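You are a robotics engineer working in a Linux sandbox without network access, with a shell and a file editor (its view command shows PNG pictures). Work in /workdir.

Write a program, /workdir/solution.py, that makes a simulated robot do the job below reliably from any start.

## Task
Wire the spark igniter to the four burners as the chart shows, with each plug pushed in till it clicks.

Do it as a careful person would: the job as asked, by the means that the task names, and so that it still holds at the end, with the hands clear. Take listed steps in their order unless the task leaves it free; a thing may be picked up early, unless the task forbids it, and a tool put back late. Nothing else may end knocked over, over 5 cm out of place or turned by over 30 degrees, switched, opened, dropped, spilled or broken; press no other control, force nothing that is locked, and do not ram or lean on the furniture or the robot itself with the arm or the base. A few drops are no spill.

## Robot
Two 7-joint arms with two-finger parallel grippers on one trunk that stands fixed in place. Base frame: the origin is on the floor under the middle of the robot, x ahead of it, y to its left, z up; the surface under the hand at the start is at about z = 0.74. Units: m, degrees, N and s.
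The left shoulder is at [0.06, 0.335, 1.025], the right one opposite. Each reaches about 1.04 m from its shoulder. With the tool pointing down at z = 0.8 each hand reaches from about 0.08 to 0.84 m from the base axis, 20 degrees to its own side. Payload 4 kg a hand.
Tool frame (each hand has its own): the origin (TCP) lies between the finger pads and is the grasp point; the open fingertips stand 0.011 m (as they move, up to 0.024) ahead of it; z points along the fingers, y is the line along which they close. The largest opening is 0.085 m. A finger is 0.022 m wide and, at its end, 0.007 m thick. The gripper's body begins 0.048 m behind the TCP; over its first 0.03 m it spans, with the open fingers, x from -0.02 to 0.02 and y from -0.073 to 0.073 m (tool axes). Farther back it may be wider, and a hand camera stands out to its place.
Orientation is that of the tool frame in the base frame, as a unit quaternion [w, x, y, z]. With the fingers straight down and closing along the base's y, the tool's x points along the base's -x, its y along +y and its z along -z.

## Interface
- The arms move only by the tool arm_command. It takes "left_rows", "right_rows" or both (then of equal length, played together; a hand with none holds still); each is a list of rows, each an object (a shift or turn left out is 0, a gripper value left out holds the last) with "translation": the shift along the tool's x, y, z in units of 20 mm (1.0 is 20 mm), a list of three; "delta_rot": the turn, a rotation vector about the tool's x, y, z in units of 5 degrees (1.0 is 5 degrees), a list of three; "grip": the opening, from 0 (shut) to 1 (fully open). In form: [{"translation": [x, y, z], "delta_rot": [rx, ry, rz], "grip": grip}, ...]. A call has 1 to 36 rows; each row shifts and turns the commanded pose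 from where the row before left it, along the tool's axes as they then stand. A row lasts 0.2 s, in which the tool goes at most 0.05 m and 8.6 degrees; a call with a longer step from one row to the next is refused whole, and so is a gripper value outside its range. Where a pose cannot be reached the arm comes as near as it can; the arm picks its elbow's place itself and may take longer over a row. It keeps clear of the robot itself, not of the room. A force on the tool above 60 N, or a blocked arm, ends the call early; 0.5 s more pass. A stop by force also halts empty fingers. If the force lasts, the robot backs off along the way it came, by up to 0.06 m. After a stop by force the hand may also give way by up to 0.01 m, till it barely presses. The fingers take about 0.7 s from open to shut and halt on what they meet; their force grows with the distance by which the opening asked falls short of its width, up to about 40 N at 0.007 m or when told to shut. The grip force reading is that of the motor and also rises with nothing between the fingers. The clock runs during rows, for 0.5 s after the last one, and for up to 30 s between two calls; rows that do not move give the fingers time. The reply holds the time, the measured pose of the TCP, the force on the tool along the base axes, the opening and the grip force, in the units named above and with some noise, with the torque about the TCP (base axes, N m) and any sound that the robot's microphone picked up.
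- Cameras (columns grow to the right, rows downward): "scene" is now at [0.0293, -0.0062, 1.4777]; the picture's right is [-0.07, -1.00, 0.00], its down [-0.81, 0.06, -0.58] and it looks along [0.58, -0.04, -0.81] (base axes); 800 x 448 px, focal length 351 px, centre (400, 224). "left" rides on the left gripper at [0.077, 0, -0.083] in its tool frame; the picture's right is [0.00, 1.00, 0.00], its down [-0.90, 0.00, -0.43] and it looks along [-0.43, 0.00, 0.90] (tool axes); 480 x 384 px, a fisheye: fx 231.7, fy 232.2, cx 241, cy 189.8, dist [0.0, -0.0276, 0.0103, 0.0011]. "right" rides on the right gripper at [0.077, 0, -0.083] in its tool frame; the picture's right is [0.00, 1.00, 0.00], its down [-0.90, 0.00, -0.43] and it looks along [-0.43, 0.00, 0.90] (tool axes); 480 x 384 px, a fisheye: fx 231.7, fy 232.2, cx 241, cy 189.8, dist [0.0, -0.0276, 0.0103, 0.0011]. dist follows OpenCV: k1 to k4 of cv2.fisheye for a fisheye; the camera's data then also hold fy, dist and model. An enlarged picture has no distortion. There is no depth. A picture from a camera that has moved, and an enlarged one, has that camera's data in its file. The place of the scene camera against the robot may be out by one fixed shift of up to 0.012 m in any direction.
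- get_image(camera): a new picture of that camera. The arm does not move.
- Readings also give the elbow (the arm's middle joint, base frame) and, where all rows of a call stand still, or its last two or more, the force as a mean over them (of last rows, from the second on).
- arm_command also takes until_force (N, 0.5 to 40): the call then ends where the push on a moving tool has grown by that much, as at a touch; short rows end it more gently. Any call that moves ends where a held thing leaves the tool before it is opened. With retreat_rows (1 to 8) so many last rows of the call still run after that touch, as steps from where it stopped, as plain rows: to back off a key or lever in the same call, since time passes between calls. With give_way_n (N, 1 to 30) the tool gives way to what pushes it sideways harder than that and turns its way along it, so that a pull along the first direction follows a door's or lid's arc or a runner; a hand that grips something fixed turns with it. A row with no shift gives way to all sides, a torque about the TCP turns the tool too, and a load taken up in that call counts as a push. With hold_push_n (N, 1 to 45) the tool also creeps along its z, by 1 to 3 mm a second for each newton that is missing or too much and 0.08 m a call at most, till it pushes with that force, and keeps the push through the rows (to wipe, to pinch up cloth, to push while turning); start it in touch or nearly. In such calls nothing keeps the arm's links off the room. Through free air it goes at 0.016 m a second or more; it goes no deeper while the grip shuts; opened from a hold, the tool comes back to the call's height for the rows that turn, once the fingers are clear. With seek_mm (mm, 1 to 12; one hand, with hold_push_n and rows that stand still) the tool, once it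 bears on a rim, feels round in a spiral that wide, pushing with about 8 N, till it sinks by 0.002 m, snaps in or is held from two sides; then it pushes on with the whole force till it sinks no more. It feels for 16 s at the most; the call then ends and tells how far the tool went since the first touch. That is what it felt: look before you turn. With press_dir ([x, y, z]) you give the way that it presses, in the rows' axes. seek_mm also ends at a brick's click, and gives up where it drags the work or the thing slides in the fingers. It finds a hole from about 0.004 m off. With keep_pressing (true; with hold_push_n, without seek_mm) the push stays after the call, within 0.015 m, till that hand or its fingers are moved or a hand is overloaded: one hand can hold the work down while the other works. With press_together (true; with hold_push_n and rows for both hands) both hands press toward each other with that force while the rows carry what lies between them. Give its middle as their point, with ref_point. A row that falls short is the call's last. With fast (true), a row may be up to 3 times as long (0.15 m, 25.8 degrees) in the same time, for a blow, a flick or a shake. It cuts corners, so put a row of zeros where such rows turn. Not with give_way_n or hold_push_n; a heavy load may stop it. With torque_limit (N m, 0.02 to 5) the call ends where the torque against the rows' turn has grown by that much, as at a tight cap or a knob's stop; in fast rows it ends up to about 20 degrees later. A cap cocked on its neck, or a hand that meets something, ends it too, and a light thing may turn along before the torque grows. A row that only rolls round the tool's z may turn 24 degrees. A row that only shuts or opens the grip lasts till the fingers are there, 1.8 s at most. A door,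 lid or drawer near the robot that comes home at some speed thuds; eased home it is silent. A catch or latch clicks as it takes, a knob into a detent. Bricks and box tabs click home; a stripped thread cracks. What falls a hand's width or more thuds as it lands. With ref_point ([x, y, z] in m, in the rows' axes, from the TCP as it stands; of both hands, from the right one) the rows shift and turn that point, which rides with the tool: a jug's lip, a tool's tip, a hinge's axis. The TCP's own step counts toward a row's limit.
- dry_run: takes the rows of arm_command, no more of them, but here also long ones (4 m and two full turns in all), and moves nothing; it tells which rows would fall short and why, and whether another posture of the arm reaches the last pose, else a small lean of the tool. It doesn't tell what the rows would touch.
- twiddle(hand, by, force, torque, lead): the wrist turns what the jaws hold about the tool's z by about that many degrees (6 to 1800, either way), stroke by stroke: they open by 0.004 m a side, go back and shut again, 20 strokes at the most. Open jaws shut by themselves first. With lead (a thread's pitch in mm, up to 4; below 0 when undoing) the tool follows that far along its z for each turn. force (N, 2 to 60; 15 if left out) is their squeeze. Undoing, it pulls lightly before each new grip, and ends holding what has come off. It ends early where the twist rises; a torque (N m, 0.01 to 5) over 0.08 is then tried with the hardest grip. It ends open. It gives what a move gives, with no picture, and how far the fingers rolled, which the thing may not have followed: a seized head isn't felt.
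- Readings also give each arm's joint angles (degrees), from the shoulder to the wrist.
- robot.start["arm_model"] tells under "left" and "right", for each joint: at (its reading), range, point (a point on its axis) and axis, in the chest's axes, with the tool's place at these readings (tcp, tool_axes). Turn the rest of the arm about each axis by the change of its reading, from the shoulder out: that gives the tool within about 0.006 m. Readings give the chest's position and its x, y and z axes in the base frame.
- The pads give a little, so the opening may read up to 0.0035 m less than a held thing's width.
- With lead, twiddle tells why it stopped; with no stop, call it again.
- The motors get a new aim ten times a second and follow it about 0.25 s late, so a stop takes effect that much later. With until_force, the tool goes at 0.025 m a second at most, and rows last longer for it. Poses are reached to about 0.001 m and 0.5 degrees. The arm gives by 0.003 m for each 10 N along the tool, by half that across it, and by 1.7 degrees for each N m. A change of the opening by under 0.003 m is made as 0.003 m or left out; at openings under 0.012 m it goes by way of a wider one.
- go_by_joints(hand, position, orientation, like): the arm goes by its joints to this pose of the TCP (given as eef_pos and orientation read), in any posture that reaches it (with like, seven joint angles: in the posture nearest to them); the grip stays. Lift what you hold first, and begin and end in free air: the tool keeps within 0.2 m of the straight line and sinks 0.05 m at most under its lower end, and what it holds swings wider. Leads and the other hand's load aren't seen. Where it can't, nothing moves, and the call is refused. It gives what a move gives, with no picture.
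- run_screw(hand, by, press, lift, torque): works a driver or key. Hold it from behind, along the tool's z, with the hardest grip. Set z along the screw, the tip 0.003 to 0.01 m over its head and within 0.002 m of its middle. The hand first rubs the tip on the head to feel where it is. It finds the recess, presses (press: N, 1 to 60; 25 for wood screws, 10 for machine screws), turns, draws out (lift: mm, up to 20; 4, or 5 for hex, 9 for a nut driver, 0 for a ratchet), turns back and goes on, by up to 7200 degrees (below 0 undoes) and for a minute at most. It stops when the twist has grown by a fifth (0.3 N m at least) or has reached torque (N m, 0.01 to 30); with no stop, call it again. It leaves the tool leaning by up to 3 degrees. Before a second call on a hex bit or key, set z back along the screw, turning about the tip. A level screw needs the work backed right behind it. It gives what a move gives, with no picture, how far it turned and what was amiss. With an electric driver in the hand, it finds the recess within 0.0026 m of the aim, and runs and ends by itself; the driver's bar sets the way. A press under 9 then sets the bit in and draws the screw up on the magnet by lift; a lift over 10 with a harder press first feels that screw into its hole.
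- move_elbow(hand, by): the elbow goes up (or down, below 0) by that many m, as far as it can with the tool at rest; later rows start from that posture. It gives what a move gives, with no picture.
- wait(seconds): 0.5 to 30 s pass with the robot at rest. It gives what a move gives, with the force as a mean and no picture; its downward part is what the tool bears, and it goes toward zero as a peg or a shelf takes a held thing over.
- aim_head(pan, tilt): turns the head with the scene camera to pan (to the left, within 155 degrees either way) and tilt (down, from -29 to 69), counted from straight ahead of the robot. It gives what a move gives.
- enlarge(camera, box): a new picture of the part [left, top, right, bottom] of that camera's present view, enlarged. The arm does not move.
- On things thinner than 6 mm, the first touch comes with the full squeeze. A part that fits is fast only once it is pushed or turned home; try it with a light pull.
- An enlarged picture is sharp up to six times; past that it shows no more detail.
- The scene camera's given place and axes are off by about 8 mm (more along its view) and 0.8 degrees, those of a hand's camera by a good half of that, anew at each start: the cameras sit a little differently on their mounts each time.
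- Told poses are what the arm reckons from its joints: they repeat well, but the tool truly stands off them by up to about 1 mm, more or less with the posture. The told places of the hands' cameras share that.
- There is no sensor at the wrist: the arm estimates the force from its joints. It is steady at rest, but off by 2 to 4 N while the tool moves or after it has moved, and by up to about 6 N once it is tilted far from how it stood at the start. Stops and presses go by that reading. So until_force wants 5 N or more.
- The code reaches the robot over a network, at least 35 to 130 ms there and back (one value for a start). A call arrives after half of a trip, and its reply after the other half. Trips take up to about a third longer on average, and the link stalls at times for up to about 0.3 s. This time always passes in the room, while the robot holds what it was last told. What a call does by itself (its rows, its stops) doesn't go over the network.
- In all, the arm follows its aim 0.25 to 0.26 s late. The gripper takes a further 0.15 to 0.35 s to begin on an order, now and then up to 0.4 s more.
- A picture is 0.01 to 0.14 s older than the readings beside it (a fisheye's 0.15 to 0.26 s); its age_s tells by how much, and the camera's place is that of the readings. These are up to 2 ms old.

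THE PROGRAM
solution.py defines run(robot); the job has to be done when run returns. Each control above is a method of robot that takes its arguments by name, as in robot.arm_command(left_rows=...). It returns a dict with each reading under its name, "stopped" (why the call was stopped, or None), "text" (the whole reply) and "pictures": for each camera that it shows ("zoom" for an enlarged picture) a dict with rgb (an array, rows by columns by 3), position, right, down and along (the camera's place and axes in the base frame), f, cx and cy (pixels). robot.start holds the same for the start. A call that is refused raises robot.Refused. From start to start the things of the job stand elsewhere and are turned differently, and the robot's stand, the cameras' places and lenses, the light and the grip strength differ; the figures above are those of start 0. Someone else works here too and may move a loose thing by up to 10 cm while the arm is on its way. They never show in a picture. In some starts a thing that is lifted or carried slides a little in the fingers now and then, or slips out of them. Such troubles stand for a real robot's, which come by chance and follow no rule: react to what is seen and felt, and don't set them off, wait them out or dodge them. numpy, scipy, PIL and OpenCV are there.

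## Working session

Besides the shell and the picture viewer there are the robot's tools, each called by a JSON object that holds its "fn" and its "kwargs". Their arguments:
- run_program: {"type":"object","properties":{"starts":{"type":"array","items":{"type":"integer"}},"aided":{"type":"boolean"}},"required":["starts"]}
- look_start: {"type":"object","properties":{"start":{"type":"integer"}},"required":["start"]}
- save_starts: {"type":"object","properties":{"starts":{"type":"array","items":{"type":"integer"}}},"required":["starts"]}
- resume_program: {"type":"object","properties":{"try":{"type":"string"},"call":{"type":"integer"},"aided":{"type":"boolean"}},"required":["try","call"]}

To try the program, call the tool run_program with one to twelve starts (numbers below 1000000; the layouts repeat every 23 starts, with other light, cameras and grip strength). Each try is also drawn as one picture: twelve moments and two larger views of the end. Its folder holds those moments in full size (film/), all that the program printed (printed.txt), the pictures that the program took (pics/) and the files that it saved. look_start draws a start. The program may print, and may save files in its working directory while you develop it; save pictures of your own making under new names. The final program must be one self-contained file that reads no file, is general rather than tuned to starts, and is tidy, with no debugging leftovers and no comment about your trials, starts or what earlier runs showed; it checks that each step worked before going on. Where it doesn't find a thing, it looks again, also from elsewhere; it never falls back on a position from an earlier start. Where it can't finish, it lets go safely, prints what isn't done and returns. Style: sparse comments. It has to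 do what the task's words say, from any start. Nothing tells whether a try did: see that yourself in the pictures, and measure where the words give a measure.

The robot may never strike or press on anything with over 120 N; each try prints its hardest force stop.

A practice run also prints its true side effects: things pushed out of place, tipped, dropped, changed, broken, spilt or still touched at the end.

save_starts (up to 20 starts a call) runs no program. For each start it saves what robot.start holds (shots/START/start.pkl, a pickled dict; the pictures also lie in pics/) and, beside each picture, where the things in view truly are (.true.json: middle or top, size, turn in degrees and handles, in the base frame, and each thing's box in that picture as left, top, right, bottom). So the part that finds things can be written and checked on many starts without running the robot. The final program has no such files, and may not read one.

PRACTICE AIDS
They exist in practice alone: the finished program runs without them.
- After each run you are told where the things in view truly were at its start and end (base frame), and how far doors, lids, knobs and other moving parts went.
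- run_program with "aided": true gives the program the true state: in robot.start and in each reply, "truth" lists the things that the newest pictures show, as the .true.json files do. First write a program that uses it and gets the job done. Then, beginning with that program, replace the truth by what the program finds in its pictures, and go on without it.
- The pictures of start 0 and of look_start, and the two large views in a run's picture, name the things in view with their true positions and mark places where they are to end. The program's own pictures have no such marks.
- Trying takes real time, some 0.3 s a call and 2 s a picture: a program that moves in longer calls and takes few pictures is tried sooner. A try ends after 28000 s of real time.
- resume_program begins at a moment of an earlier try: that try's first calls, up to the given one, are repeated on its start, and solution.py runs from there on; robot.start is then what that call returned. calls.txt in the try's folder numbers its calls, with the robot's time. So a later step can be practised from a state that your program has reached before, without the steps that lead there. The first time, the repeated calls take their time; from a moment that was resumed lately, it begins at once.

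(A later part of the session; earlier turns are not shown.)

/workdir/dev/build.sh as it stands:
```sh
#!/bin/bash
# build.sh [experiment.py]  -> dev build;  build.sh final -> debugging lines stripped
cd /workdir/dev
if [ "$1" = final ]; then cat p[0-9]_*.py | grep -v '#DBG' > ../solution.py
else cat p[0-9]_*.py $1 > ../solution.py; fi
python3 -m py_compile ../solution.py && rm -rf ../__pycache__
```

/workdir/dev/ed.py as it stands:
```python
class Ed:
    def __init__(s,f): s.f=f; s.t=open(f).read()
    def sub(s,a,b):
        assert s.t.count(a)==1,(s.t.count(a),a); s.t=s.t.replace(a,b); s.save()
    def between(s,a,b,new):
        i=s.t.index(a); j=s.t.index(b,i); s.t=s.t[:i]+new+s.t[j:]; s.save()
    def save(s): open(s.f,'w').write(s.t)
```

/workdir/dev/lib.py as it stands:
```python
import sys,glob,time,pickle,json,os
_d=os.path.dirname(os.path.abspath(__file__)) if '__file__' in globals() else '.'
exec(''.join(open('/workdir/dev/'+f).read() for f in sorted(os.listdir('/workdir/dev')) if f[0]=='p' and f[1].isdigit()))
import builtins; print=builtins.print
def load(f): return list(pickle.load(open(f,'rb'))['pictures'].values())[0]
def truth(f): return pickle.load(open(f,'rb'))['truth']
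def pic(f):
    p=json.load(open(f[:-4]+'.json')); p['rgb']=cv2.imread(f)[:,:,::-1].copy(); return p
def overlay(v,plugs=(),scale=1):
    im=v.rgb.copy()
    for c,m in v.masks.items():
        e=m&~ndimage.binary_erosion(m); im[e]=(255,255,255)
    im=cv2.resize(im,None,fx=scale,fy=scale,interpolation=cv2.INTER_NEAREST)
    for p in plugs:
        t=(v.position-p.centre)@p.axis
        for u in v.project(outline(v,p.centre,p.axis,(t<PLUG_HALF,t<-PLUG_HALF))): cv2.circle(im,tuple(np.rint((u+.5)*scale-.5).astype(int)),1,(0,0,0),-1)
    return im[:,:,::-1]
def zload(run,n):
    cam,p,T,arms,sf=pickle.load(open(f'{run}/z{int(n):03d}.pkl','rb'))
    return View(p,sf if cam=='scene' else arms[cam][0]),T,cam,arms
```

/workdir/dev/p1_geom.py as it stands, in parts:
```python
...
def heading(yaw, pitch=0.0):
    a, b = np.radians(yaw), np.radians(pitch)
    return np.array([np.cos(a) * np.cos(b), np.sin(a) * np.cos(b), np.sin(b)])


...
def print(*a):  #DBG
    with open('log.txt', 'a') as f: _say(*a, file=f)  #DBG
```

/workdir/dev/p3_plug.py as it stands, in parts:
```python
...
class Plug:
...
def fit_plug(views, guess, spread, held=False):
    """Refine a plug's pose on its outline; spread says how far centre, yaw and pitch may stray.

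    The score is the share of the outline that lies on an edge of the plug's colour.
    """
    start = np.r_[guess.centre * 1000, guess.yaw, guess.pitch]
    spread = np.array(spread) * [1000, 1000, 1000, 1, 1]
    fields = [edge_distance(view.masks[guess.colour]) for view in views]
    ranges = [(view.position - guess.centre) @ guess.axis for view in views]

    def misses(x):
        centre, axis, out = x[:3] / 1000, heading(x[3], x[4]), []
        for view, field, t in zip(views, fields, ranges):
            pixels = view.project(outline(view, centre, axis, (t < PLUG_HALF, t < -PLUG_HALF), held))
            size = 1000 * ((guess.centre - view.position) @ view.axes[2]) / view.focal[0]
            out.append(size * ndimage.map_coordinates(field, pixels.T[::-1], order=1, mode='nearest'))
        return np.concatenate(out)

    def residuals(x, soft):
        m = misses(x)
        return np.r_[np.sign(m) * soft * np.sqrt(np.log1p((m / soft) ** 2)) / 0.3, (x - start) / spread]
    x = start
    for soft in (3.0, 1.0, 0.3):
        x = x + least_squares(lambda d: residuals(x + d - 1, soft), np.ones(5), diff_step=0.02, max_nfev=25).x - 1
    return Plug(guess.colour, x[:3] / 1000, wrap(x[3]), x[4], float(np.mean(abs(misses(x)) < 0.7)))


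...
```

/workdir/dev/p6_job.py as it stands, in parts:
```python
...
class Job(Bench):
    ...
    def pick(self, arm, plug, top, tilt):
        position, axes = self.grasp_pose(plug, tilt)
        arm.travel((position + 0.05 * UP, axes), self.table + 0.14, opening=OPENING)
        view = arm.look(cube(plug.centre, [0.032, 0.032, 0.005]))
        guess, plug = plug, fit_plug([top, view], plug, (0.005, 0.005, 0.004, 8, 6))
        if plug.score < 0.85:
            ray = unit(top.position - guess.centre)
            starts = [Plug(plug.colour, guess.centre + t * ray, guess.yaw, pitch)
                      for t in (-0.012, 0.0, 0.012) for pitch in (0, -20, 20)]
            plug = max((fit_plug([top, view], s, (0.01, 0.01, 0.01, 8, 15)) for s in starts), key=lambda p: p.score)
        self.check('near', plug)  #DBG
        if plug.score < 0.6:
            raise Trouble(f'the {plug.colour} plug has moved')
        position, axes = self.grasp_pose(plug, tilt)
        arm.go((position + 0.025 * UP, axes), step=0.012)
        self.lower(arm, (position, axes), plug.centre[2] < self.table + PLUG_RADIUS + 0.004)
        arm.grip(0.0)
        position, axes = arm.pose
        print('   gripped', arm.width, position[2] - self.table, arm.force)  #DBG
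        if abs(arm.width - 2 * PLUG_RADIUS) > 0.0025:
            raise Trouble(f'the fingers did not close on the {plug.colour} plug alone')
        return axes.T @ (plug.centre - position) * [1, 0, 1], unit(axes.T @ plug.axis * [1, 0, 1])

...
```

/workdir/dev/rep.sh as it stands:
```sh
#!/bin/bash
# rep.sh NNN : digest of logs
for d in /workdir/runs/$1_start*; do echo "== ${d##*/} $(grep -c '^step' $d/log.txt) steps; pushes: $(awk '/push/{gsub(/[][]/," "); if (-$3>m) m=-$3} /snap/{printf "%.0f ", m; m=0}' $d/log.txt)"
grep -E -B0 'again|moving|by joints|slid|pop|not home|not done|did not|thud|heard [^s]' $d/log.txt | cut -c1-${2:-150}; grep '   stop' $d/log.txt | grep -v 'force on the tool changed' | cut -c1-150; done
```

```bash
cd /workdir; awk '/^step/{n++} n==5' runs/016_start135/log.txt | cut -c1-170; cat > dev/chk.py <<'E'
import sys,glob,re
# first plug places seen by the program, per try
for d in sorted(glob.glob(f'/workdir/runs/{sys.argv[1]}_start*')):
    print(d.split('/')[-1]); print(''.join(l for l in open(d+'/log.txt') if l.startswith('step')))
E
python3 dev/chk.py 016 | cut -c1-90
```

```text
step 237.1 right red [ 0.5706 -0.2017  0.7479] -42 -> 0
   top [ 0.569  -0.2015  0.7485] yaw -41.6 pitch -0.8 score 0.96 pic 177
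   near [ 0.5707 -0.2018  0.7451] yaw -41.6 pitch 9.0 score 0.79 pic 181
   stop right 250.6 [ 0.565  -0.1941  0.766 ] [-1.5 -1.3  0.4] 1 (right hand): the force on the tool changed by as much as was a
   touched at -0.0011
   gripped 0.0156 0.027107930623001097 [-0.2 -1.2  0. ]
   held [ 0.5956 -0.0315  0.7852] yaw 0.3 pitch 0.8 score 1.00 from guess [ 0.5 -0.6 -0. ] -0.8 pic 189
   hole True [ 0.0012 -0.5303  0.1317] tilt 6.8 ahead 0.0039 depth 0.0233
     push 0.0044 [-2.  -0.1  0. ]
     push 0.0063 [-3.9 -0.8  0.7]
     push 0.0076 [-8.3 -1.9  2.2]
     push 0.0077 [-10.1  -2.1   2.3]
     push 0.0083 [-14.1  -3.7   3.3]
     push 0.0084 [-16.8  -3.6   2.6]
     push 0.0095 [-24.   -6.1   3.3]
     push 0.0108 [-25.3  -3.2   2.5]
     push 0.0111 [-30.6  -5.2   5.1]
     push 0.0112 [-35.9  -5.1   4.6]
     push 0.0113 [-37.2  -5.    4. ]
     push 0.0114 [-38.3  -5.    3.6]
     push 0.0114 [-38.6  -5.6   2.7]
     push 0.0116 [-40.1  -6.7   3.5]
   heard snap 283.0
   seat 0 gap -0.3 [ 0.6354 -0.0307  0.7852] yaw 0.1 pitch 0.5 score 1.00 pic 212
016_start117
step 66.8 right green [ 0.5339 -0.3131  0.748 ] -33 -> 7
step 106.6 left blue [0.4249 0.2376 0.748 ] 30 -> 4
step 150.4 left red [0.6029 0.0416 0.748 ] -18 -> 5
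step 193.2 left yellow [0.5079 0.0049 0.748 ] 12 -> 1
step 235.3 left blue [0.4969 0.1159 0.748 ] -30 -> 2
step 279.2 right red [ 0.5579 -0.0821  0.748 ] -48 -> 0
step 326.9 right green [ 0.6119 -0.1941  0.748 ] -30 -> 3
step 368.6 right yellow [ 0.5329 -0.1331  0.748 ] -6 -> 6
step 390.7 right yellow [ 0.5799 -0.1571  0.748 ] -12 -> 6

016_start121
step 67.5 right green [ 0.6059 -0.291   0.748 ] 0 -> 7
step 106.3 left blue [0.5685 0.3218 0.748 ] -12 -> 4
step 146.7 right green [ 0.6055 -0.1502  0.748 ] 0 -> 3
step 188.8 left red [0.6463 0.1578 0.748 ] -14 -> 5
step 230.8 left red [0.6098 0.0224 0.748 ] -14 -> 0
step 271.5 left yellow [0.6325 0.0978 0.748 ] 6 -> 1
step 313.1 right yellow [ 0.6495 -0.0422  0.748 ] 10 -> 6
step 335.5 right yellow [ 0.6215 -0.0332  0.748 ] 15 -> 6
step 377.9 left blue [0.5315 0.1851 0.748 ] -18 -> 2

016_start125
step 64.9 right red [ 0.6335 -0.0286  0.7483] 6 -> 0
step 106.8 left red [0.616  0.1129 0.7483] 6 -> 5
step 146.1 right yellow [ 0.6605 -0.0706  0.7483] 0 -> 1
step 190.9 left blue [0.6935 0.3274 0.7483] -24 -> 4
step 231.8 left blue [0.6415 0.1954 0.7483] 6 -> 2
step 281.9 right green [ 0.5315 -0.3956  0.7483] -18 -> 7
step 321.3 right green [ 0.5755 -0.2606  0.7483] -18 -> 3
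step 364.7 right yellow [ 0.6515 -0.2126  0.7483] -6 -> 6

016_start126
step 61.0 right green [ 0.5752 -0.342   0.7483] 24 -> 7
step 100.7 left blue [0.5202 0.266  0.7483] 0 -> 4
step 144.2 left red [0.6012 0.034  0.7483] -18 -> 5
step 186.4 right red [ 0.5572 -0.105   0.7483] -42 -> 0
step 234.3 right green [ 0.5098 -0.2172  0.7483] 26 -> 3
step 281.3 left yellow [0.6232 0.003  0.7483] -36 -> 1
step 322.1 left blue [0.5222 0.126  0.7483] -48 -> 2
step 369.6 right yellow [ 0.6852 -0.132   0.7483] -12 -> 6
step 393.1 right yellow [ 0.6352 -0.129   0.7483] -9 -> 6

016_start129
step 60.2 left red [0.5071 0.1254 0.748 ] -6 -> 5
step 98.3 left red [ 0.4901 -0.0146  0.748 ] -6 -> 0
step 138.2 right yellow [ 0.5271 -0.0586  0.748 ] -18 -> 1
step 176.5 right yellow [ 0.4781 -0.1916  0.748 ] -20 -> 6
step 215.4 right green [ 0.5211 -0.4346  0.748 ] -12 -> 7
step 253.1 right green [ 0.5441 -0.2939  0.748 ] -12 -> 3
step 295.1 left blue [0.5681 0.2204 0.748 ] 6 -> 2
step 346.7 left blue [0.5401 0.3154 0.748 ] 66 -> 4

016_start131
step 66.3 left blue [0.5923 0.3746 0.7479] -18 -> 4
step 102.7 left yellow [0.5743 0.0636 0.7479] -30 -> 1
step 141.6 right green [ 0.4603 -0.1674  0.7479] 12 -> 7
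step 186.8 right yellow [ 0.5073 -0.06    0.7479] -30 -> 6
step 229.2 right green [ 0.4203 -0.0384  0.7479] 75 -> 3
step 274.9 left blue [0.5393 0.2426 0.7479] -18 -> 2
step 320.7 left red [0.5203 0.1466 0.7479] 0 -> 5
step 344.0 left red [0.5453 0.1606 0.7479] 0 -> 5
step 384.6 left red [0.5023 0.0096 0.7479] -30 -> 0

016_start132
step 64.3 right green [ 0.5408 -0.4465  0.7479] 4 -> 7
step 103.5 left red [ 0.5548 -0.0115  0.7479] -30 -> 5
step 149.6 right red [ 0.4761 -0.1292  0.7479] -34 -> 0
step 193.9 right green [ 0.5261 -0.3045  0.7479] -10 -> 3
step 237.0 right yellow [ 0.4758 -0.0315  0.7479] -54 -> 1
step 277.9 right yellow [ 0.4428 -0.1805  0.7479] -42 -> 6
step 319.5 left blue [0.4938 0.2155 0.7479] -6 -> 2
step 372.5 left blue [0.5048 0.3205 0.7479] 72 -> 4

016_start135
step 63.4 right green [ 0.6039 -0.4303  0.7479] 12 -> 7
step 102.9 left blue [0.587  0.2579 0.7479] -39 -> 4
step 144.0 left red [ 0.5469 -0.0663  0.7479] 12 -> 5
step 190.7 right yellow [0.4989 0.0017 0.7479] 0 -> 1
step 237.1 right red [ 0.5706 -0.2017  0.7479] -42 -> 0
step 291.6 right green [ 0.5743 -0.2923  0.7479] 10 -> 3
step 335.9 right yellow [ 0.5271 -0.1147  0.7479] -56 -> 6
step 383.6 left blue [0.4979 0.1477 0.7479] -30 -> 2
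```

{"fn": "run_program", "kwargs": {"starts": [1000,1001,1002,1003,1004,1005,1006,1007,1008,1009,1010,1011]}}

```text
start 1000: the program ran to its end; ended at 472 s after 341 calls; force stops 0; side effects: none; picture: runs/017_start1000/film.png
truly, at the start (base frame, m): red ignition lead middle [0.456, 0.005, 0.743]; red plug middle [0.558, -0.099, 0.748], turned -107.0 degrees; red plug middle [0.598, 0.035, 0.748], turned -107.0 degrees; yellow ignition lead middle [0.543, -0.137, 0.744]; yellow plug middle [0.614, -0.014, 0.748], turned -60.0 degrees; yellow plug middle [0.684, -0.136, 0.748], turned -60.0 degrees; blue ignition lead middle [0.388, 0.2, 0.742]; blue plug middle [0.512, 0.126, 0.748], turned -92.0 degrees; blue plug middle [0.518, 0.264, 0.748], turned -92.0 degrees; green ignition lead middle [0.424, -0.337, 0.743]; green plug middle [0.506, -0.216, 0.748], turned -63.0 degrees; green plug middle [0.57, -0.341, 0.748], turned -63.0 degrees
truly, at the end (base frame, m): red ignition lead middle [0.562, 0.111, 0.761]; red plug middle [0.685, 0.069, 0.785], turned -90.0 degrees; red plug middle [0.685, 0.185, 0.785], turned -90.0 degrees; yellow ignition lead middle [0.573, -0.06, 0.758]; yellow plug middle [0.684, 0.023, 0.784], turned -91.0 degrees; yellow plug middle [0.684, -0.185, 0.784], turned -90.0 degrees; blue ignition lead middle [0.586, 0.14, 0.765]; blue plug middle [0.685, -0.023, 0.784], turned -90.0 degrees; blue plug middle [0.685, 0.305, 0.785], turned -89.0 degrees; green ignition lead middle [0.568, -0.187, 0.76]; green plug middle [0.684, -0.069, 0.784], turned -90.0 degrees; green plug middle [0.685, -0.305, 0.785], turned -90.0 degrees
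seated 8 troubles 0 moves 1

start 1001: the program ran to its end; ended at 449 s after 332 calls; force stops 0; side effects: none; picture: runs/017_start1001/film.png
truly, at the start (base frame, m): red ignition lead middle [0.48, -0.122, 0.744]; red plug middle [0.624, -0.119, 0.748], turned -62.0 degrees; red plug middle [0.557, 0.002, 0.748], turned -57.0 degrees; yellow ignition lead middle [0.502, -0.1, 0.744]; yellow plug middle [0.647, -0.07, 0.748], turned -107.0 degrees; yellow plug middle [0.599, -0.211, 0.748], turned -110.0 degrees; blue ignition lead middle [0.532, 0.294, 0.743]; blue plug middle [0.642, 0.198, 0.748], turned -102.0 degrees; blue plug middle [0.672, 0.335, 0.748], turned -102.0 degrees; green ignition lead middle [0.524, -0.171, 0.746]; green plug middle [0.679, -0.175, 0.748], turned -128.0 degrees; green plug middle [0.592, -0.286, 0.748], turned -128.0 degrees
truly, at the end (base frame, m): red ignition lead middle [0.563, 0.059, 0.76]; red plug middle [0.685, 0.019, 0.785], turned -89.0 degrees; red plug middle [0.685, 0.135, 0.785], turned -90.0 degrees; yellow ignition lead middle [0.569, -0.109, 0.76]; yellow plug middle [0.685, -0.027, 0.785], turned -91.0 degrees; yellow plug middle [0.684, -0.235, 0.784], turned -91.0 degrees; blue ignition lead middle [0.585, 0.091, 0.769]; blue plug middle [0.685, -0.073, 0.785], turned -90.0 degrees; blue plug middle [0.685, 0.255, 0.785], turned -89.0 degrees; green ignition lead middle [0.569, -0.25, 0.762]; green plug middle [0.685, -0.119, 0.785], turned -90.0 degrees; green plug middle [0.684, -0.355, 0.784], turned -91.0 degrees
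seated 8 troubles 0 moves 0

start 1002: the program ran to its end; ended at 483 s after 348 calls; force stops 0; side effects: none; picture: runs/017_start1002/film.png
truly, at the start (base frame, m): red ignition lead middle [0.382, 0.066, 0.743]; red plug middle [0.471, -0.048, 0.748], turned -113.0 degrees; red plug middle [0.527, 0.08, 0.748], turned -113.0 degrees; yellow ignition lead middle [0.47, -0.097, 0.743]; yellow plug middle [0.579, -0.012, 0.748], turned -76.0 degrees; yellow plug middle [0.613, -0.148, 0.748], turned -76.0 degrees; blue ignition lead middle [0.375, 0.253, 0.743]; blue plug middle [0.453, 0.13, 0.748], turned -119.0 degrees; blue plug middle [0.521, 0.253, 0.748], turned -119.0 degrees; green ignition lead middle [0.537, -0.406, 0.743]; green plug middle [0.624, -0.29, 0.748], turned -66.0 degrees; green plug middle [0.682, -0.418, 0.748], turned -66.0 degrees
truly, at the end (base frame, m): red ignition lead middle [0.51, 0.124, 0.76]; red plug middle [0.635, 0.069, 0.785], turned -90.0 degrees; red plug middle [0.635, 0.185, 0.785], turned -90.0 degrees; yellow ignition lead middle [0.516, -0.071, 0.759]; yellow plug middle [0.635, 0.023, 0.785], turned -90.0 degrees; yellow plug middle [0.635, -0.185, 0.784], turned -90.0 degrees; blue ignition lead middle [0.536, 0.14, 0.764]; blue plug middle [0.635, -0.023, 0.785], turned -90.0 degrees; blue plug middle [0.635, 0.305, 0.785], turned -90.0 degrees; green ignition lead middle [0.517, -0.188, 0.761]; green plug middle [0.635, -0.069, 0.784], turned -90.0 degrees; green plug middle [0.635, -0.305, 0.785], turned -90.0 degrees
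seated 8 troubles 0 moves 2

start 1003: the program ran to its end; ended at 451 s after 332 calls; force stops 0; side effects: none; picture: runs/017_start1003/film.png
truly, at the start (base frame, m): red ignition lead middle [0.37, 0.071, 0.743]; red plug middle [0.488, -0.014, 0.748], turned -97.0 degrees; red plug middle [0.505, 0.125, 0.748], turned -97.0 degrees; yellow ignition lead middle [0.381, -0.08, 0.743]; yellow plug middle [0.525, -0.058, 0.748], turned -110.0 degrees; yellow plug middle [0.477, -0.19, 0.748], turned -110.0 degrees; blue ignition lead middle [0.431, 0.277, 0.743]; blue plug middle [0.565, 0.219, 0.748], turned -84.0 degrees; blue plug middle [0.551, 0.359, 0.748], turned -84.0 degrees; green ignition lead middle [0.403, -0.34, 0.743]; green plug middle [0.54, -0.292, 0.748], turned -99.0 degrees; green plug middle [0.517, -0.43, 0.748], turned -99.0 degrees; wiring chart middle [0.857, -0.107, 0.873], turned -92.0 degrees
truly, at the end (base frame, m): red ignition lead middle [0.46, 0.075, 0.759]; red plug middle [0.585, 0.019, 0.785], turned -90.0 degrees; red plug middle [0.585, 0.135, 0.785], turned -90.0 degrees; yellow ignition lead middle [0.465, -0.13, 0.759]; yellow plug middle [0.585, -0.027, 0.785], turned -89.0 degrees; yellow plug middle [0.585, -0.235, 0.785], turned -90.0 degrees; blue ignition lead middle [0.485, 0.091, 0.767]; blue plug middle [0.585, -0.073, 0.785], turned -90.0 degrees; blue plug middle [0.584, 0.255, 0.784], turned -91.0 degrees; green ignition lead middle [0.467, -0.237, 0.76]; green plug middle [0.585, -0.119, 0.784], turned -90.0 degrees; green plug middle [0.585, -0.355, 0.784], turned -90.0 degrees
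seated 8 troubles 0 moves 0

start 1004: the program ran to its end; ended at 455 s after 344 calls; force stops 0; side effects: none; picture: runs/017_start1004/film.png
truly, at the start (base frame, m): red ignition lead middle [0.496, 0.004, 0.744]; red plug middle [0.64, 0.014, 0.748], turned -61.0 degrees; red plug middle [0.56, 0.14, 0.749], turned -44.0 degrees; yellow ignition lead middle [0.53, 0.018, 0.746]; yellow plug middle [0.648, 0.108, 0.748], turned -84.0 degrees; yellow plug middle [0.662, -0.038, 0.748], turned -78.0 degrees; blue ignition lead middle [0.519, 0.355, 0.743]; blue plug middle [0.599, 0.233, 0.748], turned -118.0 degrees; blue plug middle [0.665, 0.357, 0.748], turned -118.0 degrees; green ignition lead middle [0.48, -0.234, 0.743]; green plug middle [0.598, -0.148, 0.748], turned -83.0 degrees; green plug middle [0.616, -0.287, 0.748], turned -83.0 degrees
truly, at the end (base frame, m): red ignition lead middle [0.56, 0.225, 0.76]; red plug middle [0.685, 0.169, 0.785], turned -90.0 degrees; red plug middle [0.685, 0.285, 0.785], turned -90.0 degrees; yellow ignition lead middle [0.565, 0.02, 0.759]; yellow plug middle [0.685, 0.123, 0.785], turned -90.0 degrees; yellow plug middle [0.685, -0.085, 0.785], turned -90.0 degrees; blue ignition lead middle [0.586, 0.24, 0.764]; blue plug middle [0.685, 0.077, 0.785], turned -91.0 degrees; blue plug middle [0.685, 0.405, 0.785], turned -89.0 degrees; green ignition lead middle [0.567, -0.088, 0.761]; green plug middle [0.685, 0.031, 0.785], turned -90.0 degrees; green plug middle [0.685, -0.205, 0.785], turned -90.0 degrees
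seated 8 troubles 0 moves 1

start 1005: the program ran to its end; ended at 445 s after 324 calls; force stops 0; side effects: none; picture: runs/017_start1005/film.png
truly, at the start (base frame, m): red ignition lead middle [0.378, 0.094, 0.744]; red plug middle [0.499, 0.009, 0.748], turned -101.0 degrees; red plug middle [0.511, 0.148, 0.748], turned -96.0 degrees; yellow ignition lead middle [0.43, 0.067, 0.743]; yellow plug middle [0.573, 0.065, 0.748], turned -118.0 degrees; yellow plug middle [0.507, -0.059, 0.748], turned -119.0 degrees; blue ignition lead middle [0.447, 0.354, 0.743]; blue plug middle [0.54, 0.242, 0.748], turned -111.0 degrees; blue plug middle [0.591, 0.372, 0.748], turned -111.0 degrees; green ignition lead middle [0.318, -0.134, 0.739]; green plug middle [0.424, -0.034, 0.748], turned -75.0 degrees; green plug middle [0.459, -0.168, 0.748], turned -75.0 degrees
truly, at the end (base frame, m): red ignition lead middle [0.51, 0.182, 0.761]; red plug middle [0.635, 0.119, 0.785], turned -90.0 degrees; red plug middle [0.635, 0.235, 0.785], turned -90.0 degrees; yellow ignition lead middle [0.515, -0.029, 0.759]; yellow plug middle [0.635, 0.073, 0.784], turned -90.0 degrees; yellow plug middle [0.634, -0.135, 0.784], turned -91.0 degrees; blue ignition lead middle [0.535, 0.192, 0.767]; blue plug middle [0.635, 0.027, 0.785], turned -91.0 degrees; blue plug middle [0.635, 0.355, 0.785], turned -89.0 degrees; green ignition lead middle [0.518, -0.137, 0.761]; green plug middle [0.635, -0.019, 0.785], turned -91.0 degrees; green plug middle [0.635, -0.255, 0.785], turned -91.0 degrees
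seated 8 troubles 0 moves 0

start 1006: the program ran to its end; ended at 456 s after 336 calls; force stops 0; side effects: none; picture: runs/017_start1006/film.png
truly, at the start (base frame, m): red ignition lead middle [0.406, -0.002, 0.743]; red plug middle [0.475, -0.129, 0.748], turned -123.0 degrees; red plug middle [0.553, -0.012, 0.748], turned -122.0 degrees; yellow ignition lead middle [0.321, -0.105, 0.744]; yellow plug middle [0.458, -0.053, 0.748], turned -93.0 degrees; yellow plug middle [0.438, -0.188, 0.748], turned -99.0 degrees; blue ignition lead middle [0.373, 0.296, 0.743]; blue plug middle [0.493, 0.213, 0.748], turned -96.0 degrees; blue plug middle [0.507, 0.353, 0.748], turned -96.0 degrees; green ignition lead middle [0.406, -0.393, 0.743]; green plug middle [0.524, -0.308, 0.748], turned -83.0 degrees; green plug middle [0.54, -0.447, 0.748], turned -83.0 degrees
truly, at the end (base frame, m): red ignition lead middle [0.463, 0.057, 0.76]; red plug middle [0.585, 0.019, 0.785], turned -89.0 degrees; red plug middle [0.585, 0.135, 0.785], turned -90.0 degrees; yellow ignition lead middle [0.469, -0.11, 0.759]; yellow plug middle [0.584, -0.027, 0.784], turned -91.0 degrees; yellow plug middle [0.584, -0.235, 0.784], turned -90.0 degrees; blue ignition lead middle [0.485, 0.091, 0.769]; blue plug middle [0.585, -0.073, 0.785], turned -91.0 degrees; blue plug middle [0.585, 0.255, 0.785], turned -90.0 degrees; green ignition lead middle [0.468, -0.238, 0.76]; green plug middle [0.584, -0.119, 0.784], turned -90.0 degrees; green plug middle [0.585, -0.355, 0.785], turned -90.0 degrees
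seated 8 troubles 0 moves 0

start 1007: the program ran to its end; ended at 513 s after 356 calls; force stops 0; side effects: none; picture: runs/017_start1007/film.png
truly, at the start (base frame, m): red ignition lead middle [0.423, 0.005, 0.744]; red plug middle [0.54, -0.084, 0.748], turned -99.0 degrees; red plug middle [0.558, 0.057, 0.748], turned -101.0 degrees; yellow ignition lead middle [0.426, -0.017, 0.743]; yellow plug middle [0.573, -0.019, 0.748], turned -119.0 degrees; yellow plug middle [0.502, -0.14, 0.748], turned -119.0 degrees; blue ignition lead middle [0.483, 0.216, 0.743]; blue plug middle [0.622, 0.175, 0.748], turned -78.0 degrees; blue plug middle [0.592, 0.311, 0.748], turned -78.0 degrees; green ignition lead middle [0.395, -0.225, 0.743]; green plug middle [0.54, -0.22, 0.748], turned -117.0 degrees; green plug middle [0.477, -0.345, 0.748], turned -117.0 degrees
truly, at the end (base frame, m): red ignition lead middle [0.51, 0.025, 0.759]; red plug middle [0.635, -0.031, 0.785], turned -90.0 degrees; red plug middle [0.635, 0.085, 0.785], turned -90.0 degrees; yellow ignition lead middle [0.514, -0.183, 0.759]; yellow plug middle [0.634, -0.077, 0.784], turned -90.0 degrees; yellow plug middle [0.635, -0.285, 0.784], turned -91.0 degrees; blue ignition lead middle [0.535, 0.041, 0.768]; blue plug middle [0.635, -0.123, 0.785], turned -91.0 degrees; blue plug middle [0.635, 0.205, 0.785], turned -90.0 degrees; green ignition lead middle [0.518, -0.287, 0.76]; green plug middle [0.635, -0.169, 0.785], turned -90.0 degrees; green plug middle [0.635, -0.405, 0.785], turned -90.0 degrees
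seated 8 troubles 0 moves 2

start 1008: the program ran to its end; ended at 474 s after 346 calls; force stops 0; side effects: none; picture: runs/017_start1008/film.png
truly, at the start (base frame, m): red ignition lead middle [0.42, -0.054, 0.743]; red plug middle [0.572, -0.074, 0.748], turned -70.0 degrees; red plug middle [0.505, 0.053, 0.748], turned -78.0 degrees; yellow ignition lead middle [0.433, -0.066, 0.744]; yellow plug middle [0.563, 0.005, 0.748], turned -92.0 degrees; yellow plug middle [0.556, -0.137, 0.748], turned -84.0 degrees; blue ignition lead middle [0.431, 0.264, 0.743]; blue plug middle [0.575, 0.286, 0.748], turned -53.0 degrees; blue plug middle [0.49, 0.397, 0.748], turned -53.0 degrees; green ignition lead middle [0.355, -0.315, 0.743]; green plug middle [0.483, -0.245, 0.748], turned -90.0 degrees; green plug middle [0.483, -0.385, 0.748], turned -90.0 degrees
truly, at the end (base frame, m): red ignition lead middle [0.463, 0.11, 0.76]; red plug middle [0.585, 0.069, 0.785], turned -89.0 degrees; red plug middle [0.585, 0.185, 0.785], turned -90.0 degrees; yellow ignition lead middle [0.47, -0.058, 0.76]; yellow plug middle [0.585, 0.023, 0.785], turned -90.0 degrees; yellow plug middle [0.585, -0.185, 0.785], turned -91.0 degrees; blue ignition lead middle [0.485, 0.141, 0.769]; blue plug middle [0.585, -0.023, 0.785], turned -90.0 degrees; blue plug middle [0.585, 0.305, 0.785], turned -90.0 degrees; green ignition lead middle [0.468, -0.188, 0.76]; green plug middle [0.585, -0.069, 0.784], turned -91.0 degrees; green plug middle [0.585, -0.305, 0.785], turned -90.0 degrees
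seated 8 troubles 0 moves 1

start 1009: the program ran to its end; ended at 457 s after 323 calls; force stops 0; side effects: none; picture: runs/017_start1009/film.png
truly, at the start (base frame, m): red ignition lead middle [0.432, -0.158, 0.743]; red plug middle [0.569, -0.205, 0.748], turned -80.0 degrees; red plug middle [0.545, -0.067, 0.748], turned -80.0 degrees; yellow ignition lead middle [0.371, -0.071, 0.744]; yellow plug middle [0.495, 0.003, 0.748], turned -88.0 degrees; yellow plug middle [0.501, -0.136, 0.748], turned -89.0 degrees; blue ignition lead middle [0.444, 0.286, 0.743]; blue plug middle [0.497, 0.151, 0.748], turned -130.0 degrees; blue plug middle [0.587, 0.258, 0.748], turned -130.0 degrees; green ignition lead middle [0.461, -0.389, 0.743]; green plug middle [0.571, -0.294, 0.748], turned -78.0 degrees; green plug middle [0.601, -0.43, 0.748], turned -78.0 degrees
truly, at the end (base frame, m): red ignition lead middle [0.536, -0.034, 0.764]; red plug middle [0.635, -0.031, 0.785], turned -89.0 degrees; red plug middle [0.635, 0.085, 0.785], turned -89.0 degrees; yellow ignition lead middle [0.533, -0.138, 0.762]; yellow plug middle [0.635, -0.077, 0.785], turned -91.0 degrees; yellow plug middle [0.635, -0.285, 0.785], turned -91.0 degrees; blue ignition lead middle [0.537, 0.04, 0.764]; blue plug middle [0.635, -0.123, 0.785], turned -90.0 degrees; blue plug middle [0.635, 0.205, 0.785], turned -89.0 degrees; green ignition lead middle [0.518, -0.288, 0.759]; green plug middle [0.635, -0.169, 0.785], turned -90.0 degrees; green plug middle [0.635, -0.405, 0.785], turned -90.0 degrees
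seated 8 troubles 0 moves 0

start 1010: the program ran to its end; ended at 469 s after 339 calls; force stops 0; side effects: none; picture: runs/017_start1010/film.png
truly, at the start (base frame, m): red ignition lead middle [0.415, 0.073, 0.744]; red plug middle [0.503, -0.033, 0.748], turned -110.0 degrees; red plug middle [0.56, 0.078, 0.748], turned -114.0 degrees; yellow ignition lead middle [0.394, -0.215, 0.744]; yellow plug middle [0.473, -0.093, 0.748], turned -57.0 degrees; yellow plug middle [0.54, -0.216, 0.748], turned -66.0 degrees; blue ignition lead middle [0.434, 0.085, 0.743]; blue plug middle [0.576, 0.035, 0.748], turned -81.0 degrees; blue plug middle [0.544, 0.174, 0.748], turned -85.0 degrees; green ignition lead middle [0.457, -0.299, 0.743]; green plug middle [0.602, -0.318, 0.748], turned -127.0 degrees; green plug middle [0.518, -0.43, 0.748], turned -126.0 degrees
truly, at the end (base frame, m): red ignition lead middle [0.51, 0.074, 0.76]; red plug middle [0.634, 0.019, 0.784], turned -90.0 degrees; red plug middle [0.635, 0.135, 0.785], turned -90.0 degrees; yellow ignition lead middle [0.515, -0.133, 0.758]; yellow plug middle [0.635, -0.027, 0.784], turned -90.0 degrees; yellow plug middle [0.635, -0.235, 0.784], turned -90.0 degrees; blue ignition lead middle [0.537, 0.09, 0.763]; blue plug middle [0.634, -0.073, 0.784], turned -90.0 degrees; blue plug middle [0.635, 0.255, 0.785], turned -90.0 degrees; green ignition lead middle [0.517, -0.236, 0.76]; green plug middle [0.634, -0.119, 0.784], turned -90.0 degrees; green plug middle [0.634, -0.355, 0.784], turned -90.0 degrees
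seated 8 troubles 0 moves 1

start 1011: the program ran to its end; ended at 453 s after 325 calls; force stops 0; side effects: none; picture: runs/017_start1011/film.png
truly, at the start (base frame, m): red ignition lead middle [0.478, -0.073, 0.744]; red plug middle [0.621, -0.086, 0.748], turned -67.0 degrees; red plug middle [0.567, 0.044, 0.748], turned -64.0 degrees; yellow ignition lead middle [0.436, -0.079, 0.743]; yellow plug middle [0.562, -0.011, 0.748], turned -91.0 degrees; yellow plug middle [0.563, -0.152, 0.748], turned -89.0 degrees; blue ignition lead middle [0.469, 0.261, 0.743]; blue plug middle [0.539, 0.134, 0.748], turned -122.0 degrees; blue plug middle [0.614, 0.252, 0.748], turned -122.0 degrees; green ignition lead middle [0.503, -0.295, 0.743]; green plug middle [0.605, -0.191, 0.748], turned -73.0 degrees; green plug middle [0.645, -0.326, 0.748], turned -73.0 degrees
truly, at the end (base frame, m): red ignition lead middle [0.56, 0.125, 0.76]; red plug middle [0.685, 0.069, 0.785], turned -90.0 degrees; red plug middle [0.685, 0.185, 0.785], turned -90.0 degrees; yellow ignition lead middle [0.565, -0.086, 0.759]; yellow plug middle [0.685, 0.023, 0.785], turned -90.0 degrees; yellow plug middle [0.685, -0.185, 0.785], turned -90.0 degrees; blue ignition lead middle [0.586, 0.14, 0.764]; blue plug middle [0.684, -0.023, 0.784], turned -90.0 degrees; blue plug middle [0.685, 0.305, 0.785], turned -90.0 degrees; green ignition lead middle [0.567, -0.185, 0.761]; green plug middle [0.685, -0.069, 0.785], turned -90.0 degrees; green plug middle [0.685, -0.305, 0.784], turned -91.0 degrees
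seated 8 troubles 0 moves 0
```

```bash
cd /workdir; dev/rep.sh 017; cat > dev/t12.py <<'E'
exec(open('/workdir/dev/lib.py').read())
run='runs/016_start135'
top=zload(run,177)[0]; near=zload(run,181)[0]; held=zload(run,189)[0]
g=Plug('red',[0.569,-0.2015,0.7485],-41.6,-0.8)
p=fit_plug([top,near],g,(0.005,0.005,0.004,8,6)); print(p.centre,p.yaw,p.pitch,p.score)
q=Plug('red',[0.5707,-0.2018,0.7451],-41.6,9.0)
ims=[overlay(top,[q]),overlay(near,[q]),overlay(near,[p]),overlay(held,[])]
ims=[cv2.resize(i,(480,480)) for i in ims]
cv2.imwrite('v/a.png',np.vstack([np.hstack(ims[:2]),np.hstack(ims[2:])]))
E
python3 dev/t12.py; grep -h '^   near' runs/016_*/log.txt runs/017_*/log.txt | tr -d '[]' | awk '{ if ($10<0.9 || $8>4 || $8<-4 || $4<0.7465) print}' | cut -c1-100
```

```text
== 017_start1000 9 steps; pushes: 25 21 21 18 15 19 25 20 
moving the yellow plug to a free place
== 017_start1001 8 steps; pushes: 20 26 26 24 18 19 19 23 
== 017_start1002 10 steps; pushes: 14 14 14 17 15 14 16 22 
moving the green plug to a free place
--
moving the blue plug to a free place
== 017_start1003 8 steps; pushes: 28 24 20 18 19 19 20 18 
== 017_start1004 9 steps; pushes: 25 28 26 20 24 19 13 22 
moving the blue plug to a free place
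== 017_start1005 8 steps; pushes: 21 19 17 21 19 20 18 19 
== 017_start1006 8 steps; pushes: 26 24 25 21 26 24 25 21 
== 017_start1007 10 steps; pushes: 25 26 22 19 17 20 17 22 
   by joints right [ 0.3294 -0.4502  1.0796] [35.6, -6.0, 54.9, 103.6, 5.0, 79.8, -161.6]
--
moving the red plug to a free place
--
moving the red plug to a free place
== 017_start1008 9 steps; pushes: 26 22 13 19 20 23 20 16 
   slid [ 0.5444 -0.3048  0.7864] yaw 0.2 pitch 7.2 score 1.00 from guess [0.9 0.6 1. ] 5.4 pic 94
--
moving the blue plug to a free place
== 017_start1009 8 steps; pushes: 17 15 10 18 25 22 25 21 
== 017_start1010 9 steps; pushes: 25 21 21 19 26 22 21 18 
moving the blue plug to a free place
== 017_start1011 8 steps; pushes: 19 27 23 22 20 17 15 14 
[ 0.57   -0.2011  0.7465] -41.41416090601558 2.5001374645941303 0.7127659574468085
   near 0.5212 0.1268 0.7496 yaw -51.2 pitch -1.6 score 0.86 pic 244
   near 0.5396 0.3159 0.7481 yaw 65.7 pitch -2.4 score 0.89 pic 285
   near 0.544  0.1599 0.7483 yaw -1.5 pitch 0.1 score 0.89 pic 256
   near  0.4413 -0.1808  0.7492 yaw -41.5 pitch -4.1 score 0.88 pic 215
   near 0.5028 0.318  0.7485 yaw 72.3 pitch -1.0 score 0.85 pic 284
   near  0.5707 -0.2018  0.7451 yaw -41.6 pitch 9.0 score 0.79 pic 181
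   near  0.5272 -0.1156  0.7456 yaw -57.6 pitch 3.5 score 0.88 pic 253
   near 0.5389 0.3147 0.7495 yaw 65.4 pitch -2.3 score 0.84 pic 282
   near 0.5589 0.1412 0.7486 yaw 48.4 pitch -5.0 score 0.88 pic 118
   near  0.4189 -0.0394  0.7488 yaw 75.2 pitch -1.8 score 0.87 pic 274
   near  0.4423 -0.1826  0.7498 yaw -43.1 pitch -4.3 score 0.90 pic 218
   near 0.4904 0.3972 0.7473 yaw 37.5 pitch 0.4 score 0.85 pic 250
```

View /workdir/v/a.png

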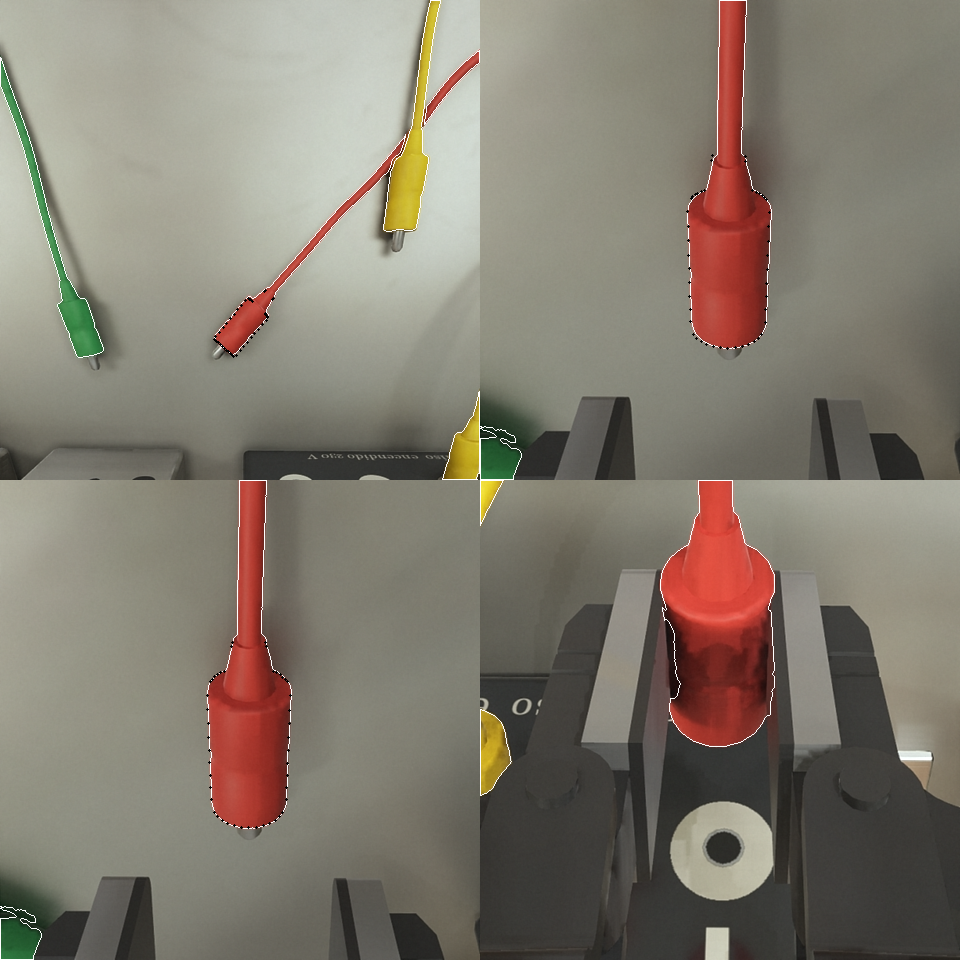

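```bash
cd /workdir/dev; cp p3_plug.py p3.bak; python3 - <<'E'
from ed import Ed
e=Ed('p3_plug.py')
e.between('''    """Refine a plug's pose on its outline''','''    fields = [''','''    """Refine a plug's pose on its outline; spread says how far centre, yaw and pitch may stray.

    Each view but the last may be a little out of place. The score is the share of the outline that lies on
    an edge of the plug's colour.
    """
    start = np.r_[guess.centre * 1000, guess.yaw, guess.pitch, np.zeros(3 * len(views) - 3)]
    spread = np.r_[np.array(spread) * [1000, 1000, 1000, 1, 1], np.full(len(start) - 5, SLOP)]
''')
e.sub('''        centre, axis, out = x[:3] / 1000, heading(x[3], x[4]), []
        for view, field, t in zip(views, fields, ranges):
''','''        centres, axis, out = (x[:3] + np.r_[x[5:], 0, 0, 0].reshape(-1, 3)) / 1000, heading(x[3], x[4]), []
        for view, field, t, centre in zip(views, fields, ranges, centres):
''')
e.sub("np.ones(5), diff_step","np.ones(len(x)), diff_step")
E
cat > t13.py <<'E'
exec(open('/workdir/dev/lib.py').read())
import re, multiprocessing as mp
cv2.setNumThreads(1)
def parse(l):
    n=[float(x) for x in re.findall(r'-?\d+\.?\d*(?:e-?\d+)?',l.split('ERR')[0].split(' pic')[0])]
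    return n, int(l.split('pic')[-1])
cases=[]
for d in sorted(glob.glob('/workdir/runs/01[67]_*')):
    col=None; top=None
    for l in open(d+'/log.txt'):
        if l.startswith('step'): col=l.split()[3]
        if l.startswith('   top'): top=parse(l)
        if l.startswith('   near') and top: cases.append((d,col,top,parse(l))); top=None
def one(c):
    global SLOP
    d,col,(t,ti),(n,ni)=c
    top=zload(d,ti)[0]; near=zload(d,ni)[0]
    g=Plug(col,t[:3],t[3],t[4]); out=[[n[2],n[4],n[5]]]
    for SLOP,sp in ((0.3,(0.005,0.005,0.004,8,6)),(1.0,(0.005,0.005,0.004,8,6)),(0.5,(0.005,0.005,0.001,8,1.5)),(0.5,(0.005,0.005,0.0005,8,0.7))):
        p=fit_plug([top,near],g,sp); out.append([p.centre[2],p.pitch,p.score])
    return out
with mp.Pool(os.cpu_count()) as P: R=np.array(P.map(one,cases))
R[:,:,0]=(R[:,:,0]-0.748)*1000
print(len(R)); print('mean',R.mean(0)); print('std',R.std(0)); print('min',R.min(0)); print('max',R.max(0))
for c,r in zip(cases,R):
    if abs(r[:,1]).max()>3.5 or r[:,2].min()<0.85: print(c[0][-9:],c[1],c[3][1],r.round(2).tolist())
E
cd ..; nproc; time python3 dev/t13.py
```

```text
2
160
mean [[ 0.3806 -0.285   0.973 ]
 [ 0.5479 -0.3757  0.9803]
 [ 0.8528 -0.7057  0.9818]
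 [ 0.5872 -0.4255  0.9799]
 [ 0.4412 -0.4042  0.9793]]
std [[0.7324 1.2135 0.0334]
 [0.6189 0.7891 0.0155]
 [0.6607 0.8607 0.0157]
 [0.5518 0.5988 0.0167]
 [0.4714 0.3535 0.0172]]
min [[-2.9    -5.      0.79  ]
 [-0.9207 -4.3166  0.8936]
 [-0.7833 -4.3385  0.8936]
 [-0.8035 -3.0257  0.8723]
 [-0.7343 -1.5855  0.8617]]
max [[2.4    9.     1.    ]
 [2.153  1.6694 1.    ]
 [2.4979 1.7495 1.    ]
 [1.9701 1.1515 1.    ]
 [1.6029 0.5521 1.    ]]
_start132 yellow 215 [[1.2, -4.1, 0.88], [1.06, -3.93, 0.89], [0.95, -3.89, 0.89], [0.75, -3.03, 0.87], [0.6, -1.29, 0.86]]
_start135 red 181 [[-2.9, 9.0, 0.79], [-0.14, 0.05, 0.98], [1.17, -1.27, 0.99], [0.53, -0.72, 0.98], [0.53, -0.75, 0.98]]
start1003 blue 282 [[1.5, -2.3, 0.84], [0.72, -0.23, 0.98], [-0.13, 0.98, 0.98], [0.2, 0.43, 0.98], [0.08, 0.3, 0.98]]
start1004 red 118 [[0.6, -5.0, 0.88], [0.27, -1.05, 0.98], [1.29, -2.09, 0.98], [0.71, -1.38, 0.98], [0.7, -1.12, 0.98]]
start1006 yellow 218 [[1.8, -4.3, 0.9], [1.77, -4.32, 0.9], [1.62, -4.34, 0.9], [1.33, -2.64, 0.89], [0.96, -1.59, 0.88]]
real	0m36.676s
user	1m10.038s
sys	0m1.017s
```

```bash
cd /workdir/dev; python3 - <<'E'
from ed import Ed
e=Ed('p3_plug.py'); e.sub("SLOP","0.4")
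e=Ed('p6_job.py'); e.sub("(0.005, 0.005, 0.004, 8, 6))","(0.005, 0.005, 0.003, 8, 4))")
E
./build.sh; grep -l chart ../shots/*/pics/*.true.json | head; cat ../runs/017_start1003/printed.txt | cut -c1-300
```

```text
../shots/17/pics/000_left.true.json
../shots/17/pics/000_right.true.json
../shots/17/pics/000_scene.true.json
../shots/7/pics/000_left.true.json
../shots/7/pics/000_right.true.json
../shots/7/pics/000_scene.true.json
seated 8 troubles 0 moves 0
```

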